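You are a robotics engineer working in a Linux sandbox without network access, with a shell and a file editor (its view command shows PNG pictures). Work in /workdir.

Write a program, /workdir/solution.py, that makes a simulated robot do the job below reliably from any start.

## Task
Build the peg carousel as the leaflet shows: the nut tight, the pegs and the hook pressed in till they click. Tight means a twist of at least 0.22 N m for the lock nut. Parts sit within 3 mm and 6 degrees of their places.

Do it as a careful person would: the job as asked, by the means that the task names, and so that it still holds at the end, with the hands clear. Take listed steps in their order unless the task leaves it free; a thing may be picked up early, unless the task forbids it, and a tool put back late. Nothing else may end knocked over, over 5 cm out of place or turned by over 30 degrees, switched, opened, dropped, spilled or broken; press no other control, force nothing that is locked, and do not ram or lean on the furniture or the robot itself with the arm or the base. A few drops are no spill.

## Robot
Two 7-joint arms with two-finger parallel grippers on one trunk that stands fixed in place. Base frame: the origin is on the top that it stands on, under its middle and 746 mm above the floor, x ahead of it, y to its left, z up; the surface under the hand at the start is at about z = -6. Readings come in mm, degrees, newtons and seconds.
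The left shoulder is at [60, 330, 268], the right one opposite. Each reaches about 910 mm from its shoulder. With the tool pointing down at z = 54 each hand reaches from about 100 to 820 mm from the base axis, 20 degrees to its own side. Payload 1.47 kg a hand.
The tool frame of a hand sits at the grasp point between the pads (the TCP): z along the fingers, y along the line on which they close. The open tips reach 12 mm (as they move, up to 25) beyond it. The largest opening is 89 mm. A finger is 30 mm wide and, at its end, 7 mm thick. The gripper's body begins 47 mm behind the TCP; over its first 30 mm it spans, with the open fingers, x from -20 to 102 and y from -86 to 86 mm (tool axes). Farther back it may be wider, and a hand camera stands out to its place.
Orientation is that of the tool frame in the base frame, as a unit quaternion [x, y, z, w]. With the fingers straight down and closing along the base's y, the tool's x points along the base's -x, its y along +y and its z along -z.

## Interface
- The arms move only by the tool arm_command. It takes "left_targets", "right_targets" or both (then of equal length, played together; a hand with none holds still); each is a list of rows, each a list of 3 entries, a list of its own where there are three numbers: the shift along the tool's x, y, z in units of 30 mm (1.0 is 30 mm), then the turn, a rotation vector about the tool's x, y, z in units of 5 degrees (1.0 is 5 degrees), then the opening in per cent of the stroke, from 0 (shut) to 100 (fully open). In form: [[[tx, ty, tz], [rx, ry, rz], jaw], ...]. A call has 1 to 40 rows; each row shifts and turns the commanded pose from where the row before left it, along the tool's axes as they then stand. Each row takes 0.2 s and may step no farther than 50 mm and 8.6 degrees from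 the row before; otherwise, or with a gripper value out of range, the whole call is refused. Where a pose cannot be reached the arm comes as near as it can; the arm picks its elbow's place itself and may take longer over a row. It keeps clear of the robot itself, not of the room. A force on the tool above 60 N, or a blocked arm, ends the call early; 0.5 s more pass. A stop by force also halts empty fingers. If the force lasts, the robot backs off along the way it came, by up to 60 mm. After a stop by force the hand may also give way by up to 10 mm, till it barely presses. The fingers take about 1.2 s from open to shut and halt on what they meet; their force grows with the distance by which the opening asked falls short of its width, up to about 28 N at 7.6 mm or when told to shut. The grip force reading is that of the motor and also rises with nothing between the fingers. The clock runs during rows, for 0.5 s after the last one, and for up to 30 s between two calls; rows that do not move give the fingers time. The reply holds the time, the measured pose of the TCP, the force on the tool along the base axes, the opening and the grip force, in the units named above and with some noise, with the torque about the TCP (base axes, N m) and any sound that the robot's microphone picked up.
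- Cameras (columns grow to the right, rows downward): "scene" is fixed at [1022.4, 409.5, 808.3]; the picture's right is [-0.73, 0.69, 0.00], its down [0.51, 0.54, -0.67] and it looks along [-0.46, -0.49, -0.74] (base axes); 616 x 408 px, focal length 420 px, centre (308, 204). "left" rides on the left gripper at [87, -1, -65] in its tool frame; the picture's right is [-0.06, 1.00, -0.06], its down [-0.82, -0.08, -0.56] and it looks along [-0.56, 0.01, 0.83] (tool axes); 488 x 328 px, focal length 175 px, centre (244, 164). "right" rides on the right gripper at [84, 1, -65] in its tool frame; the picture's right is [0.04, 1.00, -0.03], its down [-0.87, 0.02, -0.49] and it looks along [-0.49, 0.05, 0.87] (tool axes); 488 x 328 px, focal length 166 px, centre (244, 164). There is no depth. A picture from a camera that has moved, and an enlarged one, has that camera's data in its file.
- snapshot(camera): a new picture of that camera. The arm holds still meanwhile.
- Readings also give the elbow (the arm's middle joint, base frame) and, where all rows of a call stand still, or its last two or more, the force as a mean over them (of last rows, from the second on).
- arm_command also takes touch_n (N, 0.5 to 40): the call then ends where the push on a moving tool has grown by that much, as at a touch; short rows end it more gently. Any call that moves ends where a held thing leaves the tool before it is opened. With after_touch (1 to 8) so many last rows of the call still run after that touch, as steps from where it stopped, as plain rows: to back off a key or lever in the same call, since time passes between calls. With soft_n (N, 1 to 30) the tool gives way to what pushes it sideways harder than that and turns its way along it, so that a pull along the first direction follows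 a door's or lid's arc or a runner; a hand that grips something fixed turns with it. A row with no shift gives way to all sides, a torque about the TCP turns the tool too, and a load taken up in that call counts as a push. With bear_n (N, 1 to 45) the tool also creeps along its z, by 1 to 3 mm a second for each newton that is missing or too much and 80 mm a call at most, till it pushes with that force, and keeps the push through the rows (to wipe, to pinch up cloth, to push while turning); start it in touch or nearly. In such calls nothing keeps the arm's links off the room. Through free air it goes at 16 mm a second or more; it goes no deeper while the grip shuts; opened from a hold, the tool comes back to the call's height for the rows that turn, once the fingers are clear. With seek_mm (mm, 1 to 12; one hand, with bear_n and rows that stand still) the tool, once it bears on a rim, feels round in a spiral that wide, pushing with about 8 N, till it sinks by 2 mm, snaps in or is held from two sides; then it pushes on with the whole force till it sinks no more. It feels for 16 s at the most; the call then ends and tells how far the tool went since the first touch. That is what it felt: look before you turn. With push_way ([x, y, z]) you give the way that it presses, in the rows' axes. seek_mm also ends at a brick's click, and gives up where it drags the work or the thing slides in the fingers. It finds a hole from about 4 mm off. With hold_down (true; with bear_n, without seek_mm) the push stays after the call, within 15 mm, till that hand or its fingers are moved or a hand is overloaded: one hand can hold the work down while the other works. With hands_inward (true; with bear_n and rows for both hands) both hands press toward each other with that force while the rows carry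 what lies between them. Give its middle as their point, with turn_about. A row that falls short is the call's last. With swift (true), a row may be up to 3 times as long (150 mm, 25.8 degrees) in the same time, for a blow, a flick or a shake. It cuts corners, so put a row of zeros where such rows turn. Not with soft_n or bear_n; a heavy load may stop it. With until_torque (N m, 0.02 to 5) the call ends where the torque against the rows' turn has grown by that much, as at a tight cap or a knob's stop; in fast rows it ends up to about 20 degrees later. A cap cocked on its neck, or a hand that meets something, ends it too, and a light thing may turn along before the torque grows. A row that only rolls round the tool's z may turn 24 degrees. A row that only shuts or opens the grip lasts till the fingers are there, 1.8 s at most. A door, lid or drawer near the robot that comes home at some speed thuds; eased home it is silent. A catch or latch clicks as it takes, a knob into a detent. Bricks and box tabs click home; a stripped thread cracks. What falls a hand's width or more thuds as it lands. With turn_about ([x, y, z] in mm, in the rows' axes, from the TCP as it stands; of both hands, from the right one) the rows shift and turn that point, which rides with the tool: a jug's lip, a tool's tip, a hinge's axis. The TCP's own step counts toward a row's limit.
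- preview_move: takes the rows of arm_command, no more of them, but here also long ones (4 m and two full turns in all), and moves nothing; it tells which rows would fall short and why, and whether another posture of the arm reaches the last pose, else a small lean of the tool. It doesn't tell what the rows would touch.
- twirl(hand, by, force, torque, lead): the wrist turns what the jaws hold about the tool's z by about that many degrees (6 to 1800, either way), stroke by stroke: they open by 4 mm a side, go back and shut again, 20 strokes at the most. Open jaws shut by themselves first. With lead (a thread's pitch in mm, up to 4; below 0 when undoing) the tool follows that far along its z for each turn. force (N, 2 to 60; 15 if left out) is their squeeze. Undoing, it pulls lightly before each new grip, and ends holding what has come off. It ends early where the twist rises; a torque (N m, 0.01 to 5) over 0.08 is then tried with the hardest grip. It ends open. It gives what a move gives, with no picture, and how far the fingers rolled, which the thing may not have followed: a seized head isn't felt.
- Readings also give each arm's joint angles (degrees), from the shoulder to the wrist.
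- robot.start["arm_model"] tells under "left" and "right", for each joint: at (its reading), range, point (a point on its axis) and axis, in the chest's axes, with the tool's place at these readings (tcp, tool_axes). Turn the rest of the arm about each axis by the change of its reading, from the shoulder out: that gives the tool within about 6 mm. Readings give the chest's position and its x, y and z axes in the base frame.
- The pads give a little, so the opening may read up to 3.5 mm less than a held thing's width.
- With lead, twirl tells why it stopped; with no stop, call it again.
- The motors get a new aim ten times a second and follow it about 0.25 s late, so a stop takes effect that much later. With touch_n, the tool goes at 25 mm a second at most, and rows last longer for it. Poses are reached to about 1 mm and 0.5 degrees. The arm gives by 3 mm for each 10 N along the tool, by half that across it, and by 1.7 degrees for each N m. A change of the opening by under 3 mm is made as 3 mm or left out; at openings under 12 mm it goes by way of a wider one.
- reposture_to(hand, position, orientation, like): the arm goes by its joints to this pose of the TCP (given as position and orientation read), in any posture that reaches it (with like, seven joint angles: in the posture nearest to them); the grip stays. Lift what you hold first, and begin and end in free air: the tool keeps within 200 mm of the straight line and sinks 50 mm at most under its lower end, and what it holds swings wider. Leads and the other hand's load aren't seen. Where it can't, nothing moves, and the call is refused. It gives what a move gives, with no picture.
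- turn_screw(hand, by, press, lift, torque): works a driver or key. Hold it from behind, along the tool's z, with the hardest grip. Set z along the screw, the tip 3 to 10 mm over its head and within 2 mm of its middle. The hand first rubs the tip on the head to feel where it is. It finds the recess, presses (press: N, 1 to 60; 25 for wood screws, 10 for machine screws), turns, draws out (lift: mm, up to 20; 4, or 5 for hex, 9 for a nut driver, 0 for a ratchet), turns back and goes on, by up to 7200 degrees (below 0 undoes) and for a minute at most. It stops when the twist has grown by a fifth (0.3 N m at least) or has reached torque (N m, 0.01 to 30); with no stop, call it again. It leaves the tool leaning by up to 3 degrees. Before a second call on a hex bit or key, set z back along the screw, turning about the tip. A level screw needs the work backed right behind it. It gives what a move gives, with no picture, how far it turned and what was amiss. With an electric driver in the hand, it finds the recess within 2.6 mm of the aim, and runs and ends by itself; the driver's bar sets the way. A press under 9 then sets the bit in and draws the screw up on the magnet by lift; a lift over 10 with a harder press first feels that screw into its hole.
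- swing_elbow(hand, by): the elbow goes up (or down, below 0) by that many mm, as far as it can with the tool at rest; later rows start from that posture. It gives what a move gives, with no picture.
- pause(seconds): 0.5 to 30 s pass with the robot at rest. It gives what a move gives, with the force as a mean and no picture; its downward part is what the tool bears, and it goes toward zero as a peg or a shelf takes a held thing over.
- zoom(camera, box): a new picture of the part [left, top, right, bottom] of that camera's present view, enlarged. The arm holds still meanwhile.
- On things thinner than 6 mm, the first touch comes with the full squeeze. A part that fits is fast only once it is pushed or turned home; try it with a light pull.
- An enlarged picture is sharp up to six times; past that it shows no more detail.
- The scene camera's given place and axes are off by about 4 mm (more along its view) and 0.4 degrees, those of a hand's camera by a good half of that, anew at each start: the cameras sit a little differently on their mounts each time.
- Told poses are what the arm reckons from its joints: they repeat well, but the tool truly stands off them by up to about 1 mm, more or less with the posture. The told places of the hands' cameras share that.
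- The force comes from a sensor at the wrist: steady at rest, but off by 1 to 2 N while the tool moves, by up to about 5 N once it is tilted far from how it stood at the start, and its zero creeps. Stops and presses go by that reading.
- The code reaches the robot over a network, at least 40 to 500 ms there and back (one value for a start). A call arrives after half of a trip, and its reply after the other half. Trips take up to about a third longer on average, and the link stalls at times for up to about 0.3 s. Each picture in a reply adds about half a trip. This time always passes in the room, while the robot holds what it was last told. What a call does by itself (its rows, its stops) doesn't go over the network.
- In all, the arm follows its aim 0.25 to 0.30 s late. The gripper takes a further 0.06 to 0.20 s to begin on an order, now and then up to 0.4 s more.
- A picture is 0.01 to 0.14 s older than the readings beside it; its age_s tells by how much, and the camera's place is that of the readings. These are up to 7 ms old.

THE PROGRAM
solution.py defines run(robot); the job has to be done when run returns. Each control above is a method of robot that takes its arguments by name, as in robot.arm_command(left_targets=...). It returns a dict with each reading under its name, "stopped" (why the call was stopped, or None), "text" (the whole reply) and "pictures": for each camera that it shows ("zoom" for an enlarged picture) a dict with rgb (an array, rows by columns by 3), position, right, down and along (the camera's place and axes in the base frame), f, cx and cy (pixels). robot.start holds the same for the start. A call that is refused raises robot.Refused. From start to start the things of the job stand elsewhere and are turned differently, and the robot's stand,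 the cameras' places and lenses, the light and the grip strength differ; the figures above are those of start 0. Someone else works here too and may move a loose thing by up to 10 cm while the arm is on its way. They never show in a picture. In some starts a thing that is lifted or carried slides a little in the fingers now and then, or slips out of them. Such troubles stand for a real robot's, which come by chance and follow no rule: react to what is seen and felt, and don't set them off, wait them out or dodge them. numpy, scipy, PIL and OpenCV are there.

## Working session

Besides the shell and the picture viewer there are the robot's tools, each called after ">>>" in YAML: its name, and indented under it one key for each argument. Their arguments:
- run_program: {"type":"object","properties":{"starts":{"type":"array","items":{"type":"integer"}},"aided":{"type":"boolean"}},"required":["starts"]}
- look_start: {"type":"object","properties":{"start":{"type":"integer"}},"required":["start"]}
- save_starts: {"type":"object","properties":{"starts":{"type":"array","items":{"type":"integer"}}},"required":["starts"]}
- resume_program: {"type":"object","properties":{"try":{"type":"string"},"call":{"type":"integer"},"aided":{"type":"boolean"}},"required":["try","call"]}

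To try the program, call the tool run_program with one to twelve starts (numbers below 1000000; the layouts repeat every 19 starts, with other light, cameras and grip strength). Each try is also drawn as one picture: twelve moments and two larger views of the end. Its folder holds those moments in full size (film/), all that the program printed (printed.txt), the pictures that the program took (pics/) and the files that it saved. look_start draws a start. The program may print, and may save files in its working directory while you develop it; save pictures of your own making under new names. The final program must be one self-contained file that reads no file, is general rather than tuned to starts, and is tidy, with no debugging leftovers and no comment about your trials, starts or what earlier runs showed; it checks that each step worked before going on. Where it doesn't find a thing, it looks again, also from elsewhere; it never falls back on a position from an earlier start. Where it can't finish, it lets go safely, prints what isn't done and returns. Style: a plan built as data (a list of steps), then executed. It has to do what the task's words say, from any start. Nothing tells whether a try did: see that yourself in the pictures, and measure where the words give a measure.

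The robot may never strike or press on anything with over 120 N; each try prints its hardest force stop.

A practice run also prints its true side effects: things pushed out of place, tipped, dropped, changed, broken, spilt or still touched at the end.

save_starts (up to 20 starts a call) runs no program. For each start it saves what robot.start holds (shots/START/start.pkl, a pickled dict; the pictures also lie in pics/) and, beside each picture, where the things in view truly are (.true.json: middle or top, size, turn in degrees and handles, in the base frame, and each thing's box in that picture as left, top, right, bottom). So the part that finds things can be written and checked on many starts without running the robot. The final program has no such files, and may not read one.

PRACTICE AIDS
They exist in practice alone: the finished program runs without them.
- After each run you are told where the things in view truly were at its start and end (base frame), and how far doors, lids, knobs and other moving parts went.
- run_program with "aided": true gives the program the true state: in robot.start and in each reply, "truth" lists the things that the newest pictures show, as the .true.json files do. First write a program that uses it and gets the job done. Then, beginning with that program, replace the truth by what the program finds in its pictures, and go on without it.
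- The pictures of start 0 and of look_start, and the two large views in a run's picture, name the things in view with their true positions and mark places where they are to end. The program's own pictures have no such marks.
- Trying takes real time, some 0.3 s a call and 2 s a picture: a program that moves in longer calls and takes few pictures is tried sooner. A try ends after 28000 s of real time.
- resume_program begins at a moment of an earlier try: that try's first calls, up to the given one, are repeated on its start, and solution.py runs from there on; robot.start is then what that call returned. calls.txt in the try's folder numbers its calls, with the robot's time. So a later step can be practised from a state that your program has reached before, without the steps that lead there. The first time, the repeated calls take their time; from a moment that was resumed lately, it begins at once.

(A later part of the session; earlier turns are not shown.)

```bash
cd /workdir; cat src/i_cell.py
```

```text
# ---------------------------------------------------------------- the robot at work

# Areas of the board, as ranges of x and y: its two halves, and the nooks in which a part can hide.
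HALVES = (((-30, 420), (-205, 240)), ((-460, 30), (-205, 240)))
NOOKS = (((-140, 140), (-140, 140)), ((140, 360), (-110, 30)), ((140, 360), (40, 210)))
NUT_STROKE = 240
TIGHT, TWIST = 0.22, 0.4   # the least twist for the nut, and the one aimed at (N m)
TAPS = [shift(x, y) for x, y in ((0, 0), (1.1, 0), (-0.6, 1), (-0.6, -1), (0.6, 1), (-1.1, 0), (0.6, -1), (0, 0))]
WIGGLE = [angle * np.eye(6)[axis] for axis in (4, 3, 5, 4) for angle in (2, 0, -2, -2, 0, 2)]


class Cell:
    """Both hands, and what they can do."""

    def __init__(self, robot):
        self.link = Link(robot)
        self.hands = [Hand(self.link, side) for side in ("left", "right")]
        self.scene = self.planner = None
        self.expected = sum(kind.count for kind in KINDS)

    def set_board(self, board):
        """Begins the scene. Until the table has been surveyed, the room over it and round the leaflet is kept clear."""
        leaflet = glimpse_leaflet(board, self.link.robot.start["pictures"]["scene"])
        self.scene = Scene(board, [box(900, 900, (TABLE_TOP, 0)).at(board)]
                           + [leaflet.at(pose(x * board[:3, 0])) for x in (-15, 15)])
        self.planner = Planner(self.scene, self.hands)
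        for hand in self.hands:
            hand.walls = BEYOND.at(board)

    # ------------------------------------------------------------ moving

    def travel(self, hand, goal):
        """Takes a hand to a pose in free air; if need be, by way of the air over the hub or of its post."""
        hand.leave()
        hand.aim, overhead = goal, pose(self.scene.board[:3, 3] + (0, 0, 170), goal[:3, :3])
        if not self.swing(hand, goal) and not any(self.swing(hand, via) and self.swing(hand, goal)
                                                  for via in (overhead, self.planner.post(hand))):
            raise Trouble(f"the {hand.side} arm has no free way")

    def swing(self, hand, goal):
        """Swings an arm to a pose; tells whether there was a way."""
        if norm(untwist(inv(hand.pose) @ goal)) > 12:
            route = self.planner.route(hand, goal)
            if route is None:
                return False
            hand.settle(route[0], 6)
            hand.jump(*route[1:])
        hand.settle(goal, 3)
        return True

    def retire(self, hand):
        """Takes a hand to its post. If it has no way there, the other goes first, or else it feels its way a little."""
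        other, post = self.planner.other(hand), self.planner.post(hand)
        hand.leave()
        if not (self.swing(hand, post) or self.swing(other, self.planner.post(other)) and self.swing(hand, post)):
            toward = (post - hand.pose)[:3, 3]
            hand.move(pose(60 * toward / max(norm(toward), 60)) @ hand.pose, touch_n=5)
        self.travel(hand, post)

    def come_in(self, hand):
        """Brings a hand in that is near or past the table's end; from past it, high over what may stand there."""
        board = self.scene.board
        here = inv(board) @ hand.pose
        x, y, z = here[:3, 3]
        if x > 500:
            hand.open(0)
            over = [(700, z, 0, 0), (700, max(z, 400), 10, 0), (680, 530, 30, 0), (470, 520, 20, 40)]
            for x, z, tilt, yaw in over if x > 595 else [(480, z, 0, 0)]:
                hand.settle(board @ shift(x, y, z) @ turn(y=-tilt) @ turn(z=-yaw) @ pose(axes=here[:3, :3]), 6, touch_n=6)

    def make_way(self, hand):
        self.retire(self.planner.other(hand))

    def stand_clear(self):
        for hand in self.hands:
            hand.leave()
        for hand in sorted(self.hands, key=lambda hand: -hand.sign * hand.pose[1, 3]):
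            self.retire(hand)

    # ------------------------------------------------------------ looking

    def find_hub(self):
        """Looks for the hub's white top, from where the hands are and then from farther out."""
        middle = np.array([550, 0, -6 - TABLE_TOP])
        for ahead, hand in product((0, 70, 70), self.hands):
            if hand.sign * hand.pose[1, 3] < 420:
                hand.settle(shift(ahead, 0.3 * ahead * hand.sign) @ hand.pose, 3)
            photo = hand.photograph(middle[None], margin=1000)
            quality, board = spot_hub(photo, middle, 380, 2, range(60, 120, 10))
            note(1, 'hub spotted', quality, board[:3, 3])
            if quality > 0.78:
                self.set_board(board)
                self.come_in(self.hands[0])
                return self.stand_clear()
        raise Trouble("the hub is not in view")

    def calibrate(self):
        """Fits the hub's pose, and the errors of both cameras and both arms, to pictures from many sides."""
        near, sightings = self.scene.hub[:3, 3], []
        for k, hand in enumerate(self.hands):
            outward, whites = heading(near - hand.shoulder), []
            views = [hand.facing(near, distance, outward + hand.sign * azimuth, polar)
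                     for distance, azimuth, polar in ((230, 120, 55), (180, 110, 20), (230, 0, -15), (180, -110, 20))]
            for view in views + [self.planner.post(hand)]:
                if np.isfinite(hand.effort(view, self.scene.things())[0]):
                    self.travel(hand, view)
                    photo = hand.photograph(near[None], margin=55)
                    T, white, quality = measure_hub(photo, near)
                    note(2, 'sighting', quality)
                    if quality > 0.75:
                        sightings.append((k, photo.T, inv(photo.T) @ T))
                        whites.append(white)
            if len(whites) < 3:
                raise Trouble(f"the {hand.side} camera does not show the hub clearly")
            hand.white = np.median(whites, 0)

        def unpack(x):
            return pose(x[:3]) @ turn(z=x[3]), [(pose(v[:3]), twist(v[3:])) for v in x[4:].reshape(2, 9)]

        def misfit(x):
            board, errors = unpack(x)
            left = np.array([untwist(inv(board) @ errors[k][0] @ camera @ errors[k][1] @ seen)
                             for k, camera, seen in sightings])
            left[:, 5] = wrap(left[:, 5], 60)
            return np.r_[(left / (0.4, 0.4, 0.4, 0.5, 0.5, 0.15)).ravel(),
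                         x[4:] / np.tile((0.5, 0.5, 0.5, 2, 2, 6, 0.25, 0.25, 0.25), 2)]

        first = sightings[0][1] @ sightings[0][2]
        fit = least_squares(misfit, np.r_[first[:3, 3], heading(first[:, 0]), np.zeros(18)])
        note(1, 'calibrated', fit.x, fit.fun.std())
        board, errors = unpack(fit.x)
        self.set_board(board)
        for hand, error in zip(self.hands, errors):
            hand.arm_error, hand.camera_error = error

    def look(self, hand, points, distance, count, tiles=1):
        """Photos of the points from several sides."""
        self.make_way(hand)
        hand.leave()
        hand.open(STROKE)
        photos = []
        for _ in range(3 * count):
            try:
                self.travel(hand, self.planner.vantage(hand, points, distance, photos))
            except Trouble:
                note(1, 'TROUBLE vantage')
                hand.shunned += [hand.aim] * 3
                continue
            photos.append(hand.photograph(points, tiles, 25))
            if len(photos) == count:
                return photos
        raise Trouble(f"the {hand.side} hand has too few places to look from")

    def watch(self, points):
        """A photo of the points by each hand, from where it is."""
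        return [hand.photograph(points).behind(self.planner.other(hand).shape) for hand in self.hands]

    def inspect(self):
        self.scene.inspect(self.watch(np.concatenate([arm.skin for arm in self.scene.arms.values()])))

    def survey(self, *areas):
        """Looks over areas of the board, checks the loose parts known there and finds the others."""
        scene, albums, is_first = self.scene, [], len(areas) > 1
        for area in areas:
            low, high = np.transpose(area)
            hand, size = self.hands[int(sum(area[0]) < 0)], norm(high - low)
            floor = apply(scene.board, lattice(*np.linspace(low + 25, high - 25, 15).T, [MAT_TOP + 8]))
            albums.append(self.look(hand, floor[scene.jig.distance(floor) > 2], 130 + 0.4 * size, 4, 1 + int(size > 400)))
            if hand.wood is None:
                hand.white, hand.wood = learn_palette(scene.board, [photo.behind(scene.jig) for photo in albums[-1]])
            for photo in albums[-1]:
                photo.white, photo.wood = hand.white, hand.wood
        if is_first:
            photos = sum(albums, [])
            scene.furniture = [find_leaflet(scene.board, photos)]
            scene.furniture += find_cloth(scene.board, [photo.behind(scene.solids) for photo in photos])
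        for area, photos in zip(areas, albums):
            region = box(*area, 200).at(scene.board)
            for part in [part for part in scene.loose if region.distance(part.middle) < 0]:
                scene.confirm(part, photos)
            photos = [photo.behind(scene.things(*scene.loose)) for photo in photos]
            note(1, 'survey', area, keep=(area, photos, scene))
            scene.loose += find_racked(scene.board, photos, scene.parts)
            for kind in (HOOK, ARM, YELLOW, RED, NUT):
                scene.loose += search(kind, scene, area, photos)
        note(1, 'found', [sum(part.kind is kind for part in scene.parts) for kind in KINDS])

    def survey_round(self, part):
        x, y, _ = apply(inv(self.scene.board), part.middle)
        self.survey(((x - 140, x + 140), np.clip((y - 140, y + 140), *HALVES[0][1])))

    def take_stock(self, kind):
        """Searches on as long as a part has gone missing or none of this kind is at hand."""
        scene = self.scene
        for area in NOOKS + HALVES:
            if len(scene.parts) < self.expected or not any(part.kind is kind for part in scene.loose):
                self.survey(area)
        self.expected = len(scene.parts)

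    def follow(self, part, photos, **options):
        """Updates a loose part's pose and tells how it has changed."""
        before = part.T
        if not self.scene.confirm(part, photos, **options):
            self.survey_round(part)
            raise Trouble(f"the {part.kind.name} is no longer where it was seen")
        return part.T @ inv(before)

    def examine(self, part):
        """Takes a close look at a part that lies about."""
        if not part.racked:
            self.follow(part, self.look(self.planner.by_side(part)[0], part.skin[::4], 210, 2))

    def check_seat(self, part, spoke):
        """Tells whether a part sits in its seat, and if so counts it as built in."""
        scene, kind = self.scene, part.kind
        photos = self.watch(np.r_[part.skin, scene.hub_corners])
        T = scene.refit(part, photos, slack=(2, 2, 4, 3, 3, 4), shape=kind.top)
        if T is None or abs(T[2, 3] - part.T[2, 3]) > 4:
            return False
        scene.built[kind, spoke], part.racked = part, True
        scene.inspect(photos)
        return True

    def check_grip(self, hand, photos):
        """Measures how the load lies in the fingers."""
        load, tool = hand.load, hand.pose
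        play = 5 if load.pinch.is_round else 1
        T = self.scene.refit(Part(load.kind, tool @ load.T), photos, slack=(5, 0.6, 5, play, 15, play),
                             reaches=(9, 7, 5, 3, 2, 1.5, 1), pivot=tool @ pose((load.T @ load.pinch.frame)[:3, 3]))
        if T is None:
            raise Trouble(f"the {load.kind.name} does not lie in the fingers as it was taken")
        load.T = inv(tool) @ T

    # ------------------------------------------------------------ handling

    def take(self, part, reach):
        """Picks a loose part up, and returns the hand that holds it."""
        hand, middle = reach.hand, part.middle
        note(1, 'take', part.kind.name, apply(inv(self.scene.board), middle), hand.side, 'cost', reach.cost, 'w', reach.load.pinch.width, reach.opening, 'tilt', arccos(-reach.way[-1][2, 2]), len(reach.way), len(reach.exit), truth=part)
        part.misses += 1
        self.make_way(hand)
        self.travel(hand, reach.way[0])
        hand.open(reach.opening)
        change = self.follow(part, [hand.photograph(part.skin)], slack=(4, 4, 0.05, 0.05, 0.05, 6), pivot=pose(middle))
        if norm(part.middle - middle) > 5:
            raise Trouble(f"the {part.kind.name} has been moved")
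        hand.enter(change @ reach.way)
        hand.grasp(part, reach.load.pinch)
        self.scene.loose.remove(part)
        hand.exit = list(change @ reach.exit)
        hand.leave()
        return hand

    def fetch(self, part, seat):
        """Looks at a part and picks it up, after many misses with any grip; if it lies badly, frees it instead."""
        self.examine(part)
        reach = self.planner.pick(part, seat if part.misses < 4 else None)
        if reach is None or (part.misses > 2 and not part.racked):
            part.misses = 0 if reach else part.misses + 1
            self.free(part)
        return self.take(part, reach)

    def free(self, part):
        """Does one thing toward getting at a part: lays a neighbour aside, or rakes the part into the open."""
        planner, name = self.planner, part.kind.name
        neighbour = planner.in_the_way(part, Planner.pick)
        raking = None if neighbour else planner.raking(part)
        if raking:
            self.rake(part, *raking)
            raise Trouble(f"the {name} had to be raked out first")
        neighbour = neighbour or planner.in_the_way(part, Planner.raking)
        if neighbour is None:
            raise Trouble(f"the fingers cannot get at the {name}")
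        self.examine(neighbour)
        reach = planner.pick(neighbour)
        if reach:
            self.put_down(self.take(neighbour, reach))
        raise Trouble(f"a {neighbour.kind.name} lay in the way of the {name}")

    def rake(self, part, hand, reach, on_top, way):
        """Draws a part along with the shut fingers, or with an arm borrowed from the hub."""
        note(1, 'rake', part.kind.name, hand.side, bool(reach), on_top, (inv(self.scene.board) @ way)[2:, :3, 3])
        if reach:
            arm = self.scene.built.pop(LAST_ARM)
            self.scene.loose.append(arm)
            self.take(arm, reach)
            self.check_grip(hand, self.watch(apply(hand.pose, hand.load.skin)))
            way = way @ reach.load.T @ inv(hand.load.T)
        self.make_way(hand)
        self.travel(hand, way[0])
        if not reach:
            hand.open(0)
        hand.enter(way[:4])
        if on_top:
            hand.move(shift(z=-6) @ hand.pose, touch_n=3)
            hand.move(shift(z=-2.5) @ hand.pose)
        hand.move(way[4] @ inv(way[3]) @ hand.pose, touch_n=8 if on_top else 6)
        hand.exit[0] = way[1] @ inv(way[4]) @ hand.pose
        hand.leave()
        if reach:
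            self.put_down(hand)
        self.survey_round(part)

    def hand_over(self, giver, seat):
        """Passes the load to the other hand, which takes it so that it can seat it."""
        load, meeting = giver.load, self.planner.meeting(giver, giver.load, seat)
        if meeting is None:
            raise Trouble(f"the {load.kind.name} has to be taken anew")
        place, reach = meeting
        taker, planned = reach.hand, Part(load.kind, place @ load.T)
        note(1, 'handover', apply(inv(self.scene.board), place[:3, 3]), place[:3, 2], reach.way[0][:3, 2], reach.cost)
        self.travel(giver, place)
        taker.open(reach.opening)
        self.travel(taker, reach.way[0])
        self.check_grip(giver, self.watch(planned.skin))
        part = Part(load.kind, giver.pose @ load.T)
        way = part.T @ inv(planned.T) @ reach.way
        if (room(giver.shape, way, reach.opening).min() < 0
                or taker.arm_room(self.scene.things(), taker.chain.follow(taker.joints, way)).min() < 1):
            raise Trouble(f"the {load.kind.name} has slid too far to be passed on")
        taker.enter(way)
        taker.grasp(part, reach.load.pinch)
        giver.open(load.pinch.width + OPENINGS[0])
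        taker.exit, giver.exit = [], [giver.pose @ shift(z=-STANDOFF)]
        giver.leave()
        return taker

    def put_down(self, hand):
        """Lays the load on a free spot of the mat."""
        hand.leave()
        self.make_way(hand)
        load, tool = hand.load, self.planner.resting(hand, hand.load)
        self.travel(hand, shift(z=20) @ tool @ shift(z=-STANDOFF))
        hand.exit = [hand.pose]
        if not hand.move(shift(z=8) @ tool, touch_n=3):
            hand.move(shift(z=-1) @ tool, touch_n=3)
        self.scene.loose.append(Part(load.kind, hand.pose @ load.T))
        hand.open(load.pinch.width + OPENINGS[0])
        hand.leave()

    def insert(self, hand, spoke):
        """Lowers the load into its seat and lets it go."""
        scene, load, kind = self.scene, hand.load, hand.load.kind
        place = self.planner.seating(hand, load, scene.seat(kind, spoke))
        if place is None:
            raise Trouble(f"the {kind.name} cannot be seated as it is held")
        spin, clicks = inv(scene.seat(kind, spoke)) @ place, self.link.clicks

        def above(height):
            return shift(z=height) @ scene.seat(kind, spoke) @ spin @ inv(load.T)

        def height():
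            return (hand.pose @ load.T - scene.seat(kind, spoke))[2, 3]

        self.make_way(hand)
        self.travel(hand, above(kind.entry + 36))
        hand.move(above(kind.entry + 18), touch_n=5)
        photos = self.watch(np.r_[apply(hand.pose, load.skin), apply(place, kind.skin), scene.hub_corners])
        self.check_grip(hand, photos)
        scene.inspect([photo.behind(load.bulk.at(hand.pose)) for photo in photos])
        hand.exit = [above(max(kind.entry, 15) + HOVER)]
        for aside in TAPS:
            hand.settle(aside @ above(kind.entry + 3), 0.35, touch_n=4)
            hand.move(aside @ above(-0.5), touch_n=4)
            note(1, 'lowered', height(), (hand.pose @ load.T - scene.seat(kind, spoke))[:2, 3], hand.reading('contact_force'))
            if height() < 0.6 * kind.entry:
                break
        down = (-hand.pose[2, :3]).tolist()
        if height() > 2:
            hand.play(np.zeros((5, 6)), bear_n=9, push_way=down, **({"seek_mm": 3} if height() > 0.6 * kind.entry else {}))
            note(1, 'sought', height(), (hand.pose @ load.T - scene.seat(kind, spoke))[:2, 3])
        if 2 < height() < kind.entry - 4:
            hand.play(WIGGLE, bear_n=14, push_way=down)
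            note(1, 'wiggled', height(), (hand.pose @ load.T - scene.seat(kind, spoke))[:2, 3])
        if height() > 4:
            raise Trouble(f"the {kind.name} does not go into its seat")
        hand.open(load.pinch.width + RELEASE)
        hand.leave()
        if not self.check_seat(Part(kind, scene.seat(kind, spoke) @ spin, clicked=self.link.clicks > clicks), spoke):
            raise Trouble(f"the {kind.name} does not sit in its seat")

    # ------------------------------------------------------------ the steps of the job

    def place(self, kind, spoke=0):
        """Fetches a part and sets it into its seat, unless it is there already."""
        scene = self.scene
        if len(scene.parts) < self.expected and (kind, spoke) not in scene.built:
            self.stand_clear()
            self.check_seat(Part(kind, scene.seat(kind, spoke)), spoke)
        if (kind, spoke) in scene.built:
            return
        self.take_stock(kind)
        wanted, seat = [part for part in scene.loose if part.kind is kind], scene.seat(kind, spoke)
        if not wanted:
            raise Trouble(f"no {kind.name} is to be seen")
        hand = self.fetch(self.planner.easiest(wanted), seat)
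        if self.planner.seating(hand, hand.load, seat) is None:
            hand = self.hand_over(hand, seat)
        self.insert(hand, spoke)

    def clear_gap(self):
        """Lays aside the parts that the last arm would shut in between its end and the rack."""
        scene = self.scene
        arm = Part(ARM, scene.seat(*LAST_ARM) @ shift(3, 0, 3))
        for part in list(scene.loose):
            if part.kind is not ARM and not part.racked and arm.bulk.distance(part.skin, 80).min() < 80:
                if not self.planner.without(scene.loose, arm).pick(part):
                    self.put_down(self.fetch(part, None))

    def uncover(self):
        """Frees the parts that lie too far under the rack for the fingers, while an arm can still serve as a rake."""
        scene = self.scene
        self.place(*LAST_ARM)
        self.take_stock(NUT)
        for part in scene.loose:
            if not part.racked and scene.jig.distance(part.skin + (0, 0, 48)).min() < 0:
                self.examine(part)
                if self.planner.is_trapped(part):
                    self.free(part)

    def tighten(self):
        """One hand keeps the carousel from turning while the other screws the nut down and twists it tight."""
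        scene, nut = self.scene, self.scene.built[NUT, 0]
        hand, middle, astride = self.planner.screwing()
        helper = self.planner.other(hand)
        note(1, 'screwing', hand.side, arccos(-astride[2, 2]), apply(inv(scene.board), astride[:3, 3]))
        self.make_way(hand)
        self.travel(hand, shift(z=HOVER) @ middle @ turn(z=-NUT_STROKE / 2))
        self.travel(helper, astride @ shift(z=-STANDOFF))
        helper.open(38)
        helper.enter([helper.pose, astride])
        helper.open(26.5)
        hand.exit, felt = [hand.pose], [0]
        left = (nut.T[2, 3] - scene.hub[2, 3] - NUT_HOME) / LEAD * 360
        while max(felt) < TWIST and len(felt) < 4 and left > -1400:
            start = middle @ turn(z=-NUT_STROKE / 2)
            hand.open(46)
            hand.roll(-NUT_STROKE / 2 - untwist(inv(middle) @ hand.pose)[5], 24)
            hand.settle(start, 1, touch_n=5)
            zero = hand.reading("torque")[2]
            hand.open(0)
            if abs(hand.width - 35) > 3:
                raise Trouble("the fingers do not hold the nut by its knob")
            if hand.roll(NUT_STROKE, 24 if left > 2 * NUT_STROKE else 6, bear_n=3, until_torque=0.12):
                felt.append(hand.wrench(TWIST, zero))
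            left -= NUT_STROKE
            middle[2, 3] = hand.pose[2, 3]
            note(1, 'stroke', left, middle[2, 3] - scene.hub[2, 3] - 5 - tip(36), helper.reading('contact_force'))
        hand.open(46)
        helper.open(38)
        hand.exit = [shift(z=HOVER) @ hand.pose]
        self.stand_clear()
        photos = self.watch(apply(scene.hub, lattice((-120, 120), (-120, 120), [0])))
        nut.T = scene.hub @ shift(z=NUT_HOME + 1)
        scene.inspect(photos)
        T = scene.refit(nut, photos, slack=(1, 1, 6, 0.1, 0.1, 0.1))
        if T is not None:
            nut.T = T
        if max(felt) < 1.15 * TIGHT or nut.T[2, 3] - scene.hub[2, 3] > NUT_HOME + 2:
            raise Trouble("the nut is not down and tight")

    def press(self, kind, spoke=0):
        """Presses a part in with the fingertips till it clicks. Outer pegs would tip the carousel: it is held down."""
        scene, part = self.scene, self.scene.built[kind, spoke]
        if part.clicked:
            return
        stands = self.planner.pressing(part, [scene.built[YELLOW, (spoke + k) % 6] for k in (2, 3, 4) if kind is RED])
        if len(stands) == 1:
            self.make_way(stands[0][0])
        else:
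            self.stand_clear()
        planned = [rest.T for _, rest, _ in stands]
        for hand, _, tool in stands:
            self.travel(hand, shift(z=HOVER + 45 * (kind is HOOK)) @ tool)
            hand.open(22 * (kind is HOOK))
        self.inspect()
        clicks = self.link.clicks
        for (hand, rest, tool), before in zip(stands, planned):
            tool = pose(rest.T[:3, 3] - before[:3, 3]) @ tool
            hand.rest_on(tool, 14 * (rest is not part))
        for force in (16, 28, 40):
            hand.move(pose(45 * hand.plumb) @ hand.pose, touch_n=force)
            note(1, 'pressed', force, (hand.pose - tool)[:3, 3], [h.reading('contact_force') for h in self.hands])
            part.clicked = self.link.clicks > clicks
            if part.clicked:
                break
        hand.open(22 * (kind is HOOK))
        for hand, _, _ in reversed(stands):
            hand.leave()
        if not part.clicked:
            raise Trouble(f"the {kind.name} did not click")

    def straighten(self, spoke):
        """Sets an arm straight in its socket: the fingers shut where its end belongs, while the hub is held down."""
        scene = self.scene
        self.stand_clear()
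        self.inspect()
        if scene.askew(spoke) < 1:
            return
        (holder, _, tool), astride = self.planner.straightening(spoke)
        hand = self.planner.other(holder)
        holder.open(0)
        hand.open(ASTRIDE)
        self.travel(hand, scene.seat(ARM, spoke) @ astride @ shift(z=-STANDOFF))
        self.travel(holder, shift(z=HOVER) @ tool)
        holder.rest_on(tool, 18)
        self.inspect()
        note(1, 'straighten', spoke, hand.side, arccos(-astride[2, 2]), heading(scene.hub[:, 0]), np.array([scene.askew(k) for k in range(6)]))
        hand.enter([hand.pose, scene.seat(ARM, spoke) @ astride])
        hand.open(0)
        hand.open(ASTRIDE)
        scene.arms[spoke].T = scene.seat(ARM, spoke)
        self.stand_clear()
        self.inspect()
        note(1, 'straightened', heading(scene.hub[:, 0]), np.array([scene.askew(k) for k in range(6)]))
        if scene.askew(spoke) > 1.5:
            raise Trouble("the arm is not yet straight")

    def recover(self):
        """After a trouble: both hands back to free air, and empty."""
        for hand in sorted(self.hands, key=lambda hand: hand.load is not None):
            hand.shunned.append(hand.aim)
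            if hand.load is None and hand.jaw == 0 and hand.width > 2:
                hand.open(hand.width + OPENINGS[0])
            hand.leave()
        for hand in self.hands:
            if hand.load:
                self.put_down(hand)
```

```bash
cd /workdir && cat src/h_plan.py
```

```text
# ---------------------------------------------------------------- planning grips and ways

# way: the poses from free air to the tool's pose; exit: those that lead back to free air.
Reach = namedtuple("Reach", "cost hand load opening way exit")

MOST_TILT = 66
HANDOVER_COST = 4
STANDOFF, HOVER = 55, 30
ASTRIDE = 46          # the opening with which the fingers come down round an arm's end
LAST_ARM = (ARM, 0)   # the seat of the arm that points at the rack, and is borrowed to rake with


def cheapest(costs, groups, each=1):
    """Indices by rising cost, with at most so many from each group."""
    order = np.lexsort((costs, groups))
    order = order[np.arange(len(order)) - np.searchsorted(groups[order], groups[order]) < each]
    return order[np.argsort(costs[order])]


def trace(way):
    """Closely spaced poses along a way, without its first."""
    return np.concatenate([line(a, b, 6)[1:] for a, b in zip(way, way[1:])])


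def room(obstacles, tools, width, load=None):
    """For each tool pose, how near the gripper and its load come to the obstacles."""
    points, palm = hand_points(width)
    points = points if load is None else np.r_[points, load.skin]
    return np.minimum(obstacles.clearance(tools, points), obstacles.clearance(tools, palm, 25) - 5)


class Planner:
    """Chooses grips, postures and ways that are clear of all that the scene holds."""

    def __init__(self, scene, hands):
        self.scene, self.hands = scene, hands

    def other(self, hand):
        return self.hands[hand is self.hands[0]]

    def by_side(self, part):
        """Both hands, first the one on the part's side."""
        return sorted(self.hands, key=lambda hand: -hand.sign * apply(inv(self.scene.board), part.middle)[0])

    def obstacles(self, hand, *but):
        return union(self.scene.things(*but), self.other(hand).shape)

    def body(self, hand, tool):
        """The room that a hand and its arm would take at a pose."""
        return hand.shape_at(tool, hand.postures(tool, self.scene.things())[0][0])

    def without(self, parts, *added):
        """A planner for the scene as it will be once these loose parts are gone, and any others have come."""
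        cleared = copy(self.scene)
        cleared.loose = [part for part in cleared.loose if part not in parts] + list(added)
        return Planner(cleared, self.hands)

    def route(self, hand, goal):
        """Two poses, above the hand and above the goal, between which the arm can swing; and its last posture."""
        obstacles, here = self.obstacles(hand), hand.pose
        least = min(0, hand.arm_room(obstacles, hand.joints[None])[0] - 3)
        levels = self.scene.board[2, 3] + np.array([-99, 90, 150, 220, 300])
        for margin, back, level, pull in product((16, 8), (0, 90), levels, (0, 0.15, 0.3)):
            ends = [pose((hand.shoulder - T[:3, 3]) * (pull, pull, 0) * (level > T[2, 3]))
                    @ shift(z=max(level - T[2, 3], 0)) @ T for T in np.array([here, goal]) @ shift(z=-back)]
            Q, free = hand.postures(ends, obstacles)
            Q[:1] = hand.chain.follow(hand.joints, ends[:1])
            if np.allclose(ends[0], here):
                Q[0], free[0] = hand.joints, 1
            if free.min() <= least:
                continue
            swing = np.linspace(*Q, int(np.abs((Q[1] - Q[0]) * (20, 20, 10, 15, 8, 8, 4)).max()) + 3)
            path = np.r_[line(here, ends[0], 20), hand.chain.forward(swing)[0][1:-1], line(ends[1], goal, 20)]
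            gaps = room(obstacles, path, hand.width, hand.load)
            gone = np.r_[0, np.cumsum(norm(np.diff(path[:, :3] * (60, 60, 60, 1), axis=0), axis=(1, 2)))]
            wanted = np.minimum(gaps[0] + 0.05 * gone, gaps[-1] + 0.05 * (gone[-1] - gone)).clip(max=margin) - 2
            if (gaps > wanted).all() and hand.arm_room(obstacles, np.r_[swing, hand.chain.follow(Q[1], [goal])]).min() > least:
                return *ends, Q[1]
        return None

    def post(self, hand):
        """The pose, out of the other hand's way, from which a hand watches the carousel."""
        things, angles = self.scene.things(), lattice((490, 450, 410), (78, 66, 90, 102), (58, 50, 42))
        tools = np.array([hand.facing(self.scene.board[:3, 3], *some) for some in angles * (1, hand.sign, 1)])
        gaps = np.minimum(hand.postures(tools, things)[1], room(things, tools, hand.width) / 2)
        return tools[np.argmin(np.abs(angles - angles[0]) @ (0.03, 0.05, 0.1) + 8 * nearness(gaps, 8) + 99 * (gaps <= 0))]

    def beside(self, hand, part):
        """What a hand has to keep clear of at a part, with the other hand at its post."""
        return union(self.scene.things(part), self.body(self.other(hand), self.post(self.other(hand))))

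    def vantage(self, hand, points, distance, earlier):
        """The tool pose whose camera best shows what the earlier photos show little of, or from one side only."""
        things, middle = self.scene.things(), points.mean(0)
        screens = things[things.distances(points).min(1) > -1]
        angles = lattice(range(0, 360, 30), (12, 30, 45, 58), (0, 90, 180, 270), (14, 35))
        tools = np.array([hand.facing(middle, distance, *some) for some in angles])
        obstacles = self.obstacles(hand)
        costs = hand.effort(tools, obstacles) + angles[:, 1] / 20
        usable = np.flatnonzero((costs < 9) & (obstacles.clearance(tools, hand_outposts(hand.width), 50) > 45))
        usable = usable[cheapest(costs[usable], usable // 8, 2)]
        if len(usable) == 0:
            raise Trouble(f"the {hand.side} hand has no place to look from")
        worth = np.array([hand.view(tools[k]).behind(screens).sees(points) for k in usable], float)
        sights = (tools[usable] @ hand.mount)[:, :3, 3] - middle
        for photo in earlier:
            sight = photo.T[:3, 3] - middle
            apart = arccos(sights @ sight / distance / norm(sight))
            worth *= np.where(photo.behind(screens).sees(points), 0.05 + 0.45 * (apart[:, None] / 60).clip(max=1), 1)
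        return tools[usable[np.argmax(np.log(worth.sum(1) + 1e-9) - 0.08 * costs[usable])]]

    def seating(self, hand, load, seat):
        """The pose of the part at its seat in which this hand best brings it there, if there is one."""
        if load.pinch is not load.kind.pinches[0] or arccos(-load.T[2, 2]) > load.kind.lean + 10:
            return None
        places = np.array([seat @ turn(z=spin) for spin in load.kind.spins])
        tools, obstacles = places @ inv(load.T), self.scene.things()
        costs = np.maximum(*(hand.effort(shift(z=z) @ tools, obstacles) for z in (0, load.kind.entry + 30)))
        gaps = np.minimum(*(room(obstacles, tools, load.pinch.width + extra) for extra in (0, RELEASE)))
        costs += np.where(gaps > 0.3, 2 * nearness(gaps, 4), np.inf)
        return places[costs.argmin()] if np.isfinite(costs.min()) else None

    def meeting(self, giver, load, seat):
        """Where the giver holds its load out, and the other hand's reach for a grip that can seat it."""
        taker, kind, table = self.other(giver), load.kind, grips(load.kind)
        body = union(PALM, fingers(load.pinch.width), fingers(load.pinch.width + OPENINGS[0]))
        frames = [load.T @ turn(z=spin) for spin in (range(0, 180, 30) if kind.is_round else [0])]
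        frame, grip = lattice(range(len(frames)), np.flatnonzero(table.seats)).astype(int).T
        tools = np.array(frames)[frame] @ table.tools[grip]
        opening = kind.pinches[0].width + OPENINGS[0]
        gaps = body.clearance(tools, hand_outposts(opening))
        costs = table.costs[grip] + arccos(-table.tools[grip, 2, 2]) / 20 + 3 * nearness(gaps, 8) + 99 * (gaps < 2)
        tried = 0
        for k in cheapest(costs, 10000 * frame + table.groups[grip])[:30]:
            taken = Part(kind, inv(table.tools[grip[k]]), kind.pinches[0])
            path = line(tools[k] @ shift(z=-STANDOFF), tools[k], 12)
            if room(body, path, opening).min() < 2 or room(body, tools[k], taken.pinch.width)[0] < 2:
                continue
            tried += 1
            if tried < 9 and self.seating(taker, taken, seat) is not None:
                place = self.meeting_place(giver, load, path)
                if place is not None:
                    return place, Reach(costs[k], taker, taken, opening, place @ path[[0, -1]], [])
        return None

    def meeting_place(self, giver, load, path):
        """A pose of the giver, low and beside the carousel, at which the taker can follow a path in its frame."""
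        taker, board, things = self.other(giver), self.scene.board, self.scene.things()
        across = Rotation.align_vectors([(0, giver.sign, 0)], [path[0, :3, 2] - (0, 0, 1)])[0].as_matrix()
        turns = np.array([turn(z=yaw) @ turn(x=tilt) @ turn(y=roll) @ pose(axes=across)
                          for yaw, tilt, roll in product((-50, -25, 0, 25, 50), (-25, 0, 25), range(0, 360, 20))])
        turns = turns[(turns[:, 2, 2] < 0.2) & ((turns @ path[0])[:, 2, 2] < 0.2)]
        spots = lattice((-160, 160), (-90, 0), (20, 70, 130))
        places = np.concatenate([pose(spot) @ turns for spot in apply(board, spots)])
        costs = giver.effort(places, things) + (places[:, 2, 3] - board[2, 3]) / 80
        for hand, T in ((taker, path[0]), (taker, path[-1]), (giver, shift(z=-STANDOFF))):
            best = np.argsort(costs)[:len(costs) // 2]
            places, costs = places[best], costs[best] + hand.effort(places[best] @ T, things) / 2
        for place in places[np.argsort(costs)[:np.isfinite(costs).sum()]]:
            if (room(things, [place, place @ shift(z=-STANDOFF)], 50, load).min() > 15
                    and room(things, place @ path[[0, -1]], 50).min() > 15
                    and taker.postures(place @ path[-1], self.body(giver, place))[1] > 7):
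                return place
        return None

    def reaches(self, hand, part, allowed=True):
        """The ways in which a hand can take a part up with the grips allowed, best first."""
        kind, table, obstacles = part.kind, grips(part.kind), self.beside(hand, part)
        spins = [0]
        if kind.is_round:
            lying = heading(part.T[2]) + np.array([0, -12, 12, -25, 25, -40, 40])
            spins = lying if abs(part.T[2, 2]) < 0.9 else range(0, 180, 15)
        frames = [[part.T @ turn(z=spin)] * len(kind.pinches) for spin in spins]
        frames.insert(0, [levelled(frames[0][0], pinch) for pinch in kind.pinches])
        tools = np.array(frames)[:, table.pinches] @ table.tools
        frame, grip = np.nonzero((arccos(-tools[..., 2, 2]) < MOST_TILT) & allowed)
        tools, groups = tools[frame, grip], 10000 * frame + table.groups[grip]
        near = obstacles[obstacles.distances(part.middle)[:, 0] < 160]
        gaps = np.zeros(len(tools))
        for index, pinch in enumerate(kind.pinches):
            for points in (hand_outposts(pinch.width)[:8:3], hand_outposts(pinch.width + OPENINGS[-1])):
                some = (table.pinches[grip] == index) & (gaps >= 0)
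                gaps[some] = near.clearance(tools[some], points, 6) - 1
        free = np.flatnonzero(gaps > 0)
        costs = table.costs[grip] + arccos(-tools[:, 2, 2]) / 30 + 2 * nearness(gaps, 3) + 2 * (frame == 0)
        free = free[cheapest(costs[free], groups[free], 3)]
        free = free[obstacles.clearance(tools[free], PALM_POINTS, 7) > 6]
        costs[free] += hand.effort(tools[free], obstacles)
        exits = self.exits(part, obstacles)
        for k in sorted(free[np.isfinite(costs[free])], key=costs.__getitem__)[:60]:
            load = Part(kind, inv(table.tools[grip[k]]), kind.pinches[table.pinches[grip[k]]])
            found = self.ways(hand, tools[k], load.pinch.width, part, obstacles, exits)
            if found:
                yield Reach(costs[k], hand, load, *found)

    def exits(self, part, obstacles):
        """The series of shifts by which a part itself can come away: straight up, or first a little up and aside."""
        gaps = obstacles.distances(part.skin).min(1)
        touching, around = obstacles[(gaps > -2) & (gaps < 1.5)], obstacles[(gaps >= 1.5) & (gaps < 120)]
        sideways = [(self.scene.board @ turn(z=yaw))[:3, 0] for yaw in range(0, 360, 45) if not part.racked]
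        series = [[(0, 0, 70)]] + [[(0, 0, z), far * way + (0, 0, z), far * way + (0, 0, 70)]
                                   for far, way, z in product((20, 45, 75), sideways, (4, 23))]
        free = []
        for shifts in series:
            path = trace([pose()] + [pose(step) for step in shifts])
            if around.clearance(path, part.skin).min() > 0.5 and (
                    part.racked or touching.clearance(path, part.skin).min() > -2.5):
                free.append(shifts)
        return free

    def ways(self, hand, tool, width, part, obstacles, exits):
        """The opening, the way in and the way out for a grip, if it has them."""
        def first_free(series, things, opening):
            for shifts in series:
                way = np.array([tool] + [pose(step) @ tool for step in shifts])
                path = trace(way)
                if (things.clearance(path, hand_outposts(opening)).min() > 0.7 and room(things, path, opening).min() > 0.7
                        and np.isfinite(hand.effort(way, obstacles)).all()):
                    return way
            return None

        for opening in (min(width + extra, int(STROKE)) for extra in OPENINGS):
            if room(obstacles, tool, opening)[0] > 0.9 and room(obstacles, tool, width)[0] > 0.9:
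                way_in = first_free([[-70 * tool[:3, 2]], [(0, 0, 70)], *exits], union(obstacles, part.bulk), opening)
                way_out = None if way_in is None else first_free(exits, obstacles, width)
                if way_out is not None:
                    return opening, way_in[::-1], way_out[1:]
        return None

    def pick(self, part, seat=None):
        """The best reach for a part: to seat it with the same hand, else with the other, else to lay it elsewhere."""
        table, fallback = grips(part.kind), None
        for hand in self.by_side(part):
            best = next(self.reaches(hand, part), None)
            fallback = fallback or best
            if best and seat is None:
                break
            if best:
                direct = next((reach for reach in islice(self.reaches(hand, part, table.seats), 25)
                               if self.seating(hand, reach.load, seat) is not None), None)
                if direct and direct.cost < best.cost + HANDOVER_COST:
                    return direct
                passed = next((reach for reach in islice(self.reaches(hand, part, table.passes), 5)
                               if self.meeting(hand, reach.load, seat)), None)
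                if passed or direct:
                    return passed or direct
        return fallback

    def easiest(self, parts):
        """Of parts of one kind, the one to take next: upright arms first, but lying pegs while there is most room."""
        order = sorted(parts, key=lambda part: (part.misses // 2, round(part.T[2, 2]) * (-1 if part.kind is ARM else 1)))
        return next((part for part in order if self.pick(part)), order[0])

    def is_trapped(self, part):
        """Whether a part cannot be taken up, whichever others are taken first."""
        left = [other for other in self.scene.loose if not other.racked and other.bulk.distance(part.skin, 80).min() < 80]
        while part in left:
            planner = self.without(self.scene.loose, *left)
            free = next((other for other in sorted(left, key=lambda other: other is not part) if planner.pick(other)), None)
            if free is None:
                return True
            left.remove(free)
        return False

    def in_the_way(self, part, means):
        """A neighbour to lay aside: one of the fewest without which the means get at a part, else one beyond them."""
        gaps = {other: other.bulk.distance(part.skin, 110).min() + 40 * other.racked for other in self.scene.loose}
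        near = sorted((other for other in gaps if gaps[other] < 110 and other is not part), key=gaps.get)[:7]
        if not means(self.without(near), part):
            return None
        group = next((near[:count] for count in range(len(near)) if means(self.without(near[:count]), part)), near)
        beyond = [other for other in near[len(group):] if not other.racked]
        return next((other for other in group[::-1] + beyond if group and self.pick(other)), None)

    def pulls(self, part):
        """Level shifts that bring a part farther into the open, best first."""
        board, solids, things, found = self.scene.board, self.scene.solids, self.scene.things(part), []
        column = np.r_[part.skin, part.skin + (0, 0, 45)]
        for yaw, far in product(range(0, 360, 30), (35, 55, 80)):
            pull = far * (board @ turn(z=yaw))[:3, 0]
            before, after = (solids[len(GROUND.poses):].distance(column + step, 30).mean() for step in (0, pull))
            tracks = np.linspace(part.skin, part.skin + pull, far // 4) + (0, 0, 3)
            stuck, bumped = ((shape.distance(tracks).min(0) < 0).mean() for shape in (solids, things))
            brink = apply(inv(board), part.skin + pull)[:, 1].min() - TABLE_EDGE
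            found.append((before - after + 80 * stuck + 8 * bumped + far / 12 + 60 * nearness(brink, 70), pull))
        return [pull for cost, pull in sorted(found, key=lambda item: item[0])[:10] if cost < 10]

    def stroke(self, hand, load, part, on_top):
        """The way on which the shut fingers, or the tenon of an arm in them, draw a part along: from behind or on its top.

        It leads over the end of the stroke, over its start and down, and then along the stroke.
        """
        board, things, width = self.scene.board, self.beside(hand, part), load.pinch.width if load else 0
        prongs = [shift(z=ARM.entry) @ inv(load.T)] if load else [on_tiptoe(tilt, 0) for tilt in (0, -25, 25, -45, 45)]
        holds = np.array([pose(axes=board[:3, :3]) @ turn(z=yaw) @ prong for prong in prongs for yaw in range(0, 360, 15)])
        efforts = hand.effort(pose(part.middle) @ holds, things) + arccos(-holds[:, 2, 2]) / 30
        levels = [part.skin[:, 2].max() - board[2, 3] + 2.5] if on_top else [TABLE_TOP + 1.3, MAT_TOP + 1.3]
        spots = lattice(range(-60, 61, 3), range(-60, 61, 3), levels)
        spots = apply(board, spots + apply(inv(board), part.middle) * (1, 1, 0))
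        spots = spots[self.scene.things().distance(spots + (0, 0, 6)) > 7]
        points = np.r_[hand_outposts(width), load.skin[::3]] if load else hand_outposts(width)
        for pull in self.pulls(part):
            ahead = spots[:, None] + np.outer(range(8, 25, 2), pull / norm(pull))
            depths = np.minimum(*(part.bulk.distance(ahead + (0, 0, z)) for z in (2.5, 7))).min(1)
            bites = part.bulk.distance(spots) < 3.5 if on_top else depths < -1.5
            spot, hold = np.nonzero(np.outer(bites, np.isfinite(efforts)))
            costs = efforts[hold] + np.abs(np.cross(spots[spot] - part.middle, pull)[:, 2]) / norm(pull) / 6
            tools = holds[hold]
            tools[:, :3, 3] += spots[spot]
            for some in (points[::12], points[::4], points):
                gaps = np.minimum(self.scene.things()[len(GROUND.poses):].clearance(tools, some, 4),
                                  4 * things.clearance(pose(pull) @ tools, some, 4))
                tools, hold, costs, gaps = [column[gaps > 1.5] for column in (tools, hold, costs, gaps)]
            free = cheapest(costs - gaps, hold, 3)
            for k, lift in product(free[things.clearance(tools[free], PALM_POINTS, 7) > 6][:25], (80, 24, 17)):
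                way = np.array([shift(z=z) @ pose(along * pull) @ tools[k]
                                for along, z in ((1, 90), (1, lift), (0, lift), (0, 0), (1, 0), (1, 90))])
                if (room(things, trace(way), width, load).min() > 0.7 and room(part.bulk, trace(way[:4]), width, load).min() > 1.5
                        and np.isfinite(hand.effort(way, things)).all()):
                    return way[:5]
        return None

    def rakes(self, part):
        """The means to rake a part with, best first: a hand, its reach for an arm if it needs one, and if it bears on top."""
        hands = self.by_side(part)
        yield from ((hand, None, False) for hand in hands)
        if LAST_ARM in self.scene.built and (NUT, 0) not in self.scene.built:
            table, arm = grips(ARM), self.scene.built[LAST_ARM]
            by_eye = (table.pinches == 1) & (table.tools[:, 2, 2] < -0.9)
            far_out = by_eye & (table.tools[:, 0] @ (0, 0, 20, 1) > EYES[1] + 7)
            for allowed in [by_eye] + [far_out & (table.groups == group) for group in np.unique(table.groups[far_out])]:
                yield from ((hands[0], reach, False) for reach in islice(self.reaches(hands[0], arm, allowed), 1))
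        yield from ((hand, None, True) for hand in hands)

    def raking(self, part):
        """The first of these means that has a stroke, and that stroke."""
        for hand, reach, on_top in self.rakes(part):
            way = self.stroke(hand, reach and reach.load, part, on_top)
            if way is not None:
                return hand, reach, on_top, way
        return None

    def resting(self, hand, load):
        """A tool pose that lays the load on a free spot of the mat."""
        kind, board, things = load.kind, self.scene.board, self.scene.things()
        lays = []
        for stance, spin in product(kind.stances, kind.spins if kind.is_round else [0]):
            T = stance @ turn(z=spin) @ pose(-kind.middle)
            pointing = (T @ inv(load.T))[:3, 2]
            askew = max(arccos(-pointing[2]) - 55, 0)
            T = turn(y=askew) @ turn(z=-heading(pointing)) @ T
            tool = shift(z=MAT_TOP - apply(T, kind.skin)[:, 2].min()) @ T @ inv(load.T)
            drop = max(1 - GROUND.clearance(tool, hand_outposts(load.pinch.width))[0], 0)
            cost = drop + apply(tool, load.middle)[2] + arccos(-tool[2, 2]) / 15 + 2 * askew * (kind is HOOK)
            lays.append((cost, shift(z=drop) @ tool))
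        spots = lattice(range(-270, 291, 20), range(-100, 101, 20), [0])
        free = things[len(GROUND.poses):].distance(apply(board, spots + (0, 0, MAT_TOP + 15)), 80)
        free = np.minimum(free, JIG.distance(spots, 80))
        spots, free = spots[np.argsort(-free)[:40]], -np.sort(-free)[:40]
        for _, lay in sorted(lays, key=lambda item: item[0])[:3]:
            tools = np.array([board @ pose(spot) @ turn(z=yaw) @ lay for spot in spots for yaw in range(0, 360, 30)])
            gaps = things[len(GROUND.poses):].clearance(tools, np.r_[load.skin[::4], hand_outposts(50)], 30)
            costs = hand.effort(tools, things) - np.repeat(free, 12) / 20 - gaps / 5
            for k in np.argsort(costs)[:10]:
                path = line(shift(z=4) @ tools[k], shift(z=20) @ tools[k] @ shift(z=-STANDOFF), 10)
                if (room(things, path, load.pinch.width + RELEASE, load).min() > 2
                        and np.isfinite(costs[k] + hand.effort(path, things)).all()):
                    return tools[k]
        raise Trouble(f"there is no free spot for the {kind.name}")

    def bearing(self, hand, part, obstacles):
        """A cost, and the stand (hand, part, tool pose) in which the shut fingertips rest on a part from above."""
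        spot, width, angles = (0, 0, 12), 0, lattice(range(0, 360, 15), (0, -15, 15, -30, 30))
        if part.kind is HOOK:
            spot, width, angles = (0, 0, 22.5), 6, lattice(HOOK.spins, [0])
        if part.kind is ARM:
            spot, angles = (17, 0, 8), lattice(range(0, 360, 20), (-35, 35, -50, 50))
        top = pose(apply(part.T, spot)) @ turn(z=heading(part.T[:, 0]))
        tools = np.array([top @ turn(z=spin) @ on_tiptoe(tilt, width) for spin, tilt in angles])
        outward, across = (top[:2, 3] - origin[:2] for origin in (hand.shoulder, self.scene.hub[:, 3]))
        costs = np.maximum(*(hand.effort(shift(z=z) @ tools, obstacles) for z in (0, HOVER))) + np.abs(angles[:, 1]) / 8
        costs += np.abs(tools[:, :2, 1] @ outward) / norm(outward) - tools[:, :2, 0] @ across / 200 + norm(outward) / 100
        costs[room(obstacles, tools, width) < 2] = np.inf
        return costs.min(), (hand, part, tools[costs.argmin()])

    def holding_down(self, part, busy, tool):
        """The same for the other hand, while the busy one works round a pose."""
        body = self.body(busy, tool)
        taken = [body.at(pose(offset)) for offset in lattice((-15, 15), (-15, 15), (-HOVER, HOVER))]
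        return self.bearing(self.other(busy), part, union(self.scene.things(part), *taken))

    def pressing(self, part, counterparts):
        """The stands of the hands: one on any of the counterparts, to hold it down, and then one on the part."""
        options = []
        for hand in self.hands:
            cost, stand = self.bearing(hand, part, self.scene.things(part))
            for counterpart in counterparts:
                extra, hold = self.holding_down(counterpart, hand, stand[2])
                options.append((cost + extra / 2 - norm(counterpart.middle - part.middle) / 15, [hold, stand]))
            if not counterparts:
                options.append((cost, [stand]))
        cost, stands = min(options, key=lambda option: option[0])
        if not np.isfinite(cost):
            raise Trouble(f"no hand can press the {part.kind.name}")
        note(1, 'pressing', [(hand.side, round(arccos(-tool[2, 2]))) for hand, _, tool in stands], cost)
        return stands

    def screwing(self):
        """The hand that turns the nut and its pose at the middle of a stroke; the other's pose astride an arm's end."""
        scene, options = self.scene, []
        sweep = union(disc(114, (95, 175)), disc(64, (55, 350))).at(scene.hub)
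        for hand in self.hands:
            outward = heading(scene.hub[:3, 3] - hand.shoulder)
            middle = pose(scene.built[NUT, 0].T[:3, 3] + (0, 0, 5 + tip(36))) @ turn(z=outward + 180) @ DOWN
            turning = hand.effort(middle, scene.things())[0] + norm(middle[:3, 3] - hand.shoulder) / 200
            for arm in scene.arms.values():
                tools = np.array([arm.T @ shift(EYES[1], 0, 4) @ DOWN @ turn(y=tilt) @ shift(z=-12) @ turn(z=flip)
                                  for tilt, flip in product((40, 50, 60, 68), (0, 180))])
                gaps = np.minimum(room(sweep, tools, 40), 4 * room(scene.things(arm), tools, 40))
                costs = np.maximum(*(self.other(hand).effort(tools @ shift(z=-z), union(sweep, scene.things()))
                                     for z in (0, STANDOFF))) + np.where(gaps > 4, 4 * nearness(gaps, 16), np.inf)
                options.append((turning + costs.min(), hand, middle, tools[costs.argmin()]))
        cost, *choice = min(options, key=lambda option: option[0])
        if not np.isfinite(cost):
            raise Trouble("no hand can steady the carousel")
        return choice

    def straightening(self, spoke):
        """One hand's stand across the hub from an arm; the other's pose astride its outer eye, in its seat's frame."""
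        scene, options = self.scene, []
        things = scene.things(scene.arms[spoke], scene.built[RED, spoke])
        for hand, tilt, flip in product(self.hands, (0, 20, 40), (0, 180)):
            astride = shift(EYES[1], 0, 1) @ DOWN @ turn(y=tilt) @ shift(z=-tip(25)) @ turn(z=flip)
            way = scene.seat(ARM, spoke) @ line(astride, astride @ shift(z=-STANDOFF), 30)
            gap = room(things, way, ASTRIDE).min()
            cost = hand.effort(way, things).max() + norm(way[0, :3, 3] - hand.shoulder) / 60 + tilt / 15
            if gap > 4 and np.isfinite(cost):
                options.append((cost + 4 * nearness(gap, 15), hand, astride, way[0]))
        for _, hand, astride, tool in sorted(options, key=lambda option: option[0]):
            cost, hold = min((self.holding_down(scene.arms[(spoke + k) % 6], hand, tool) for k in (2, 3, 4)),
                             key=lambda option: option[0])
            if np.isfinite(cost):
                return hold, astride
        raise Trouble("the hands cannot get at the arm")
```

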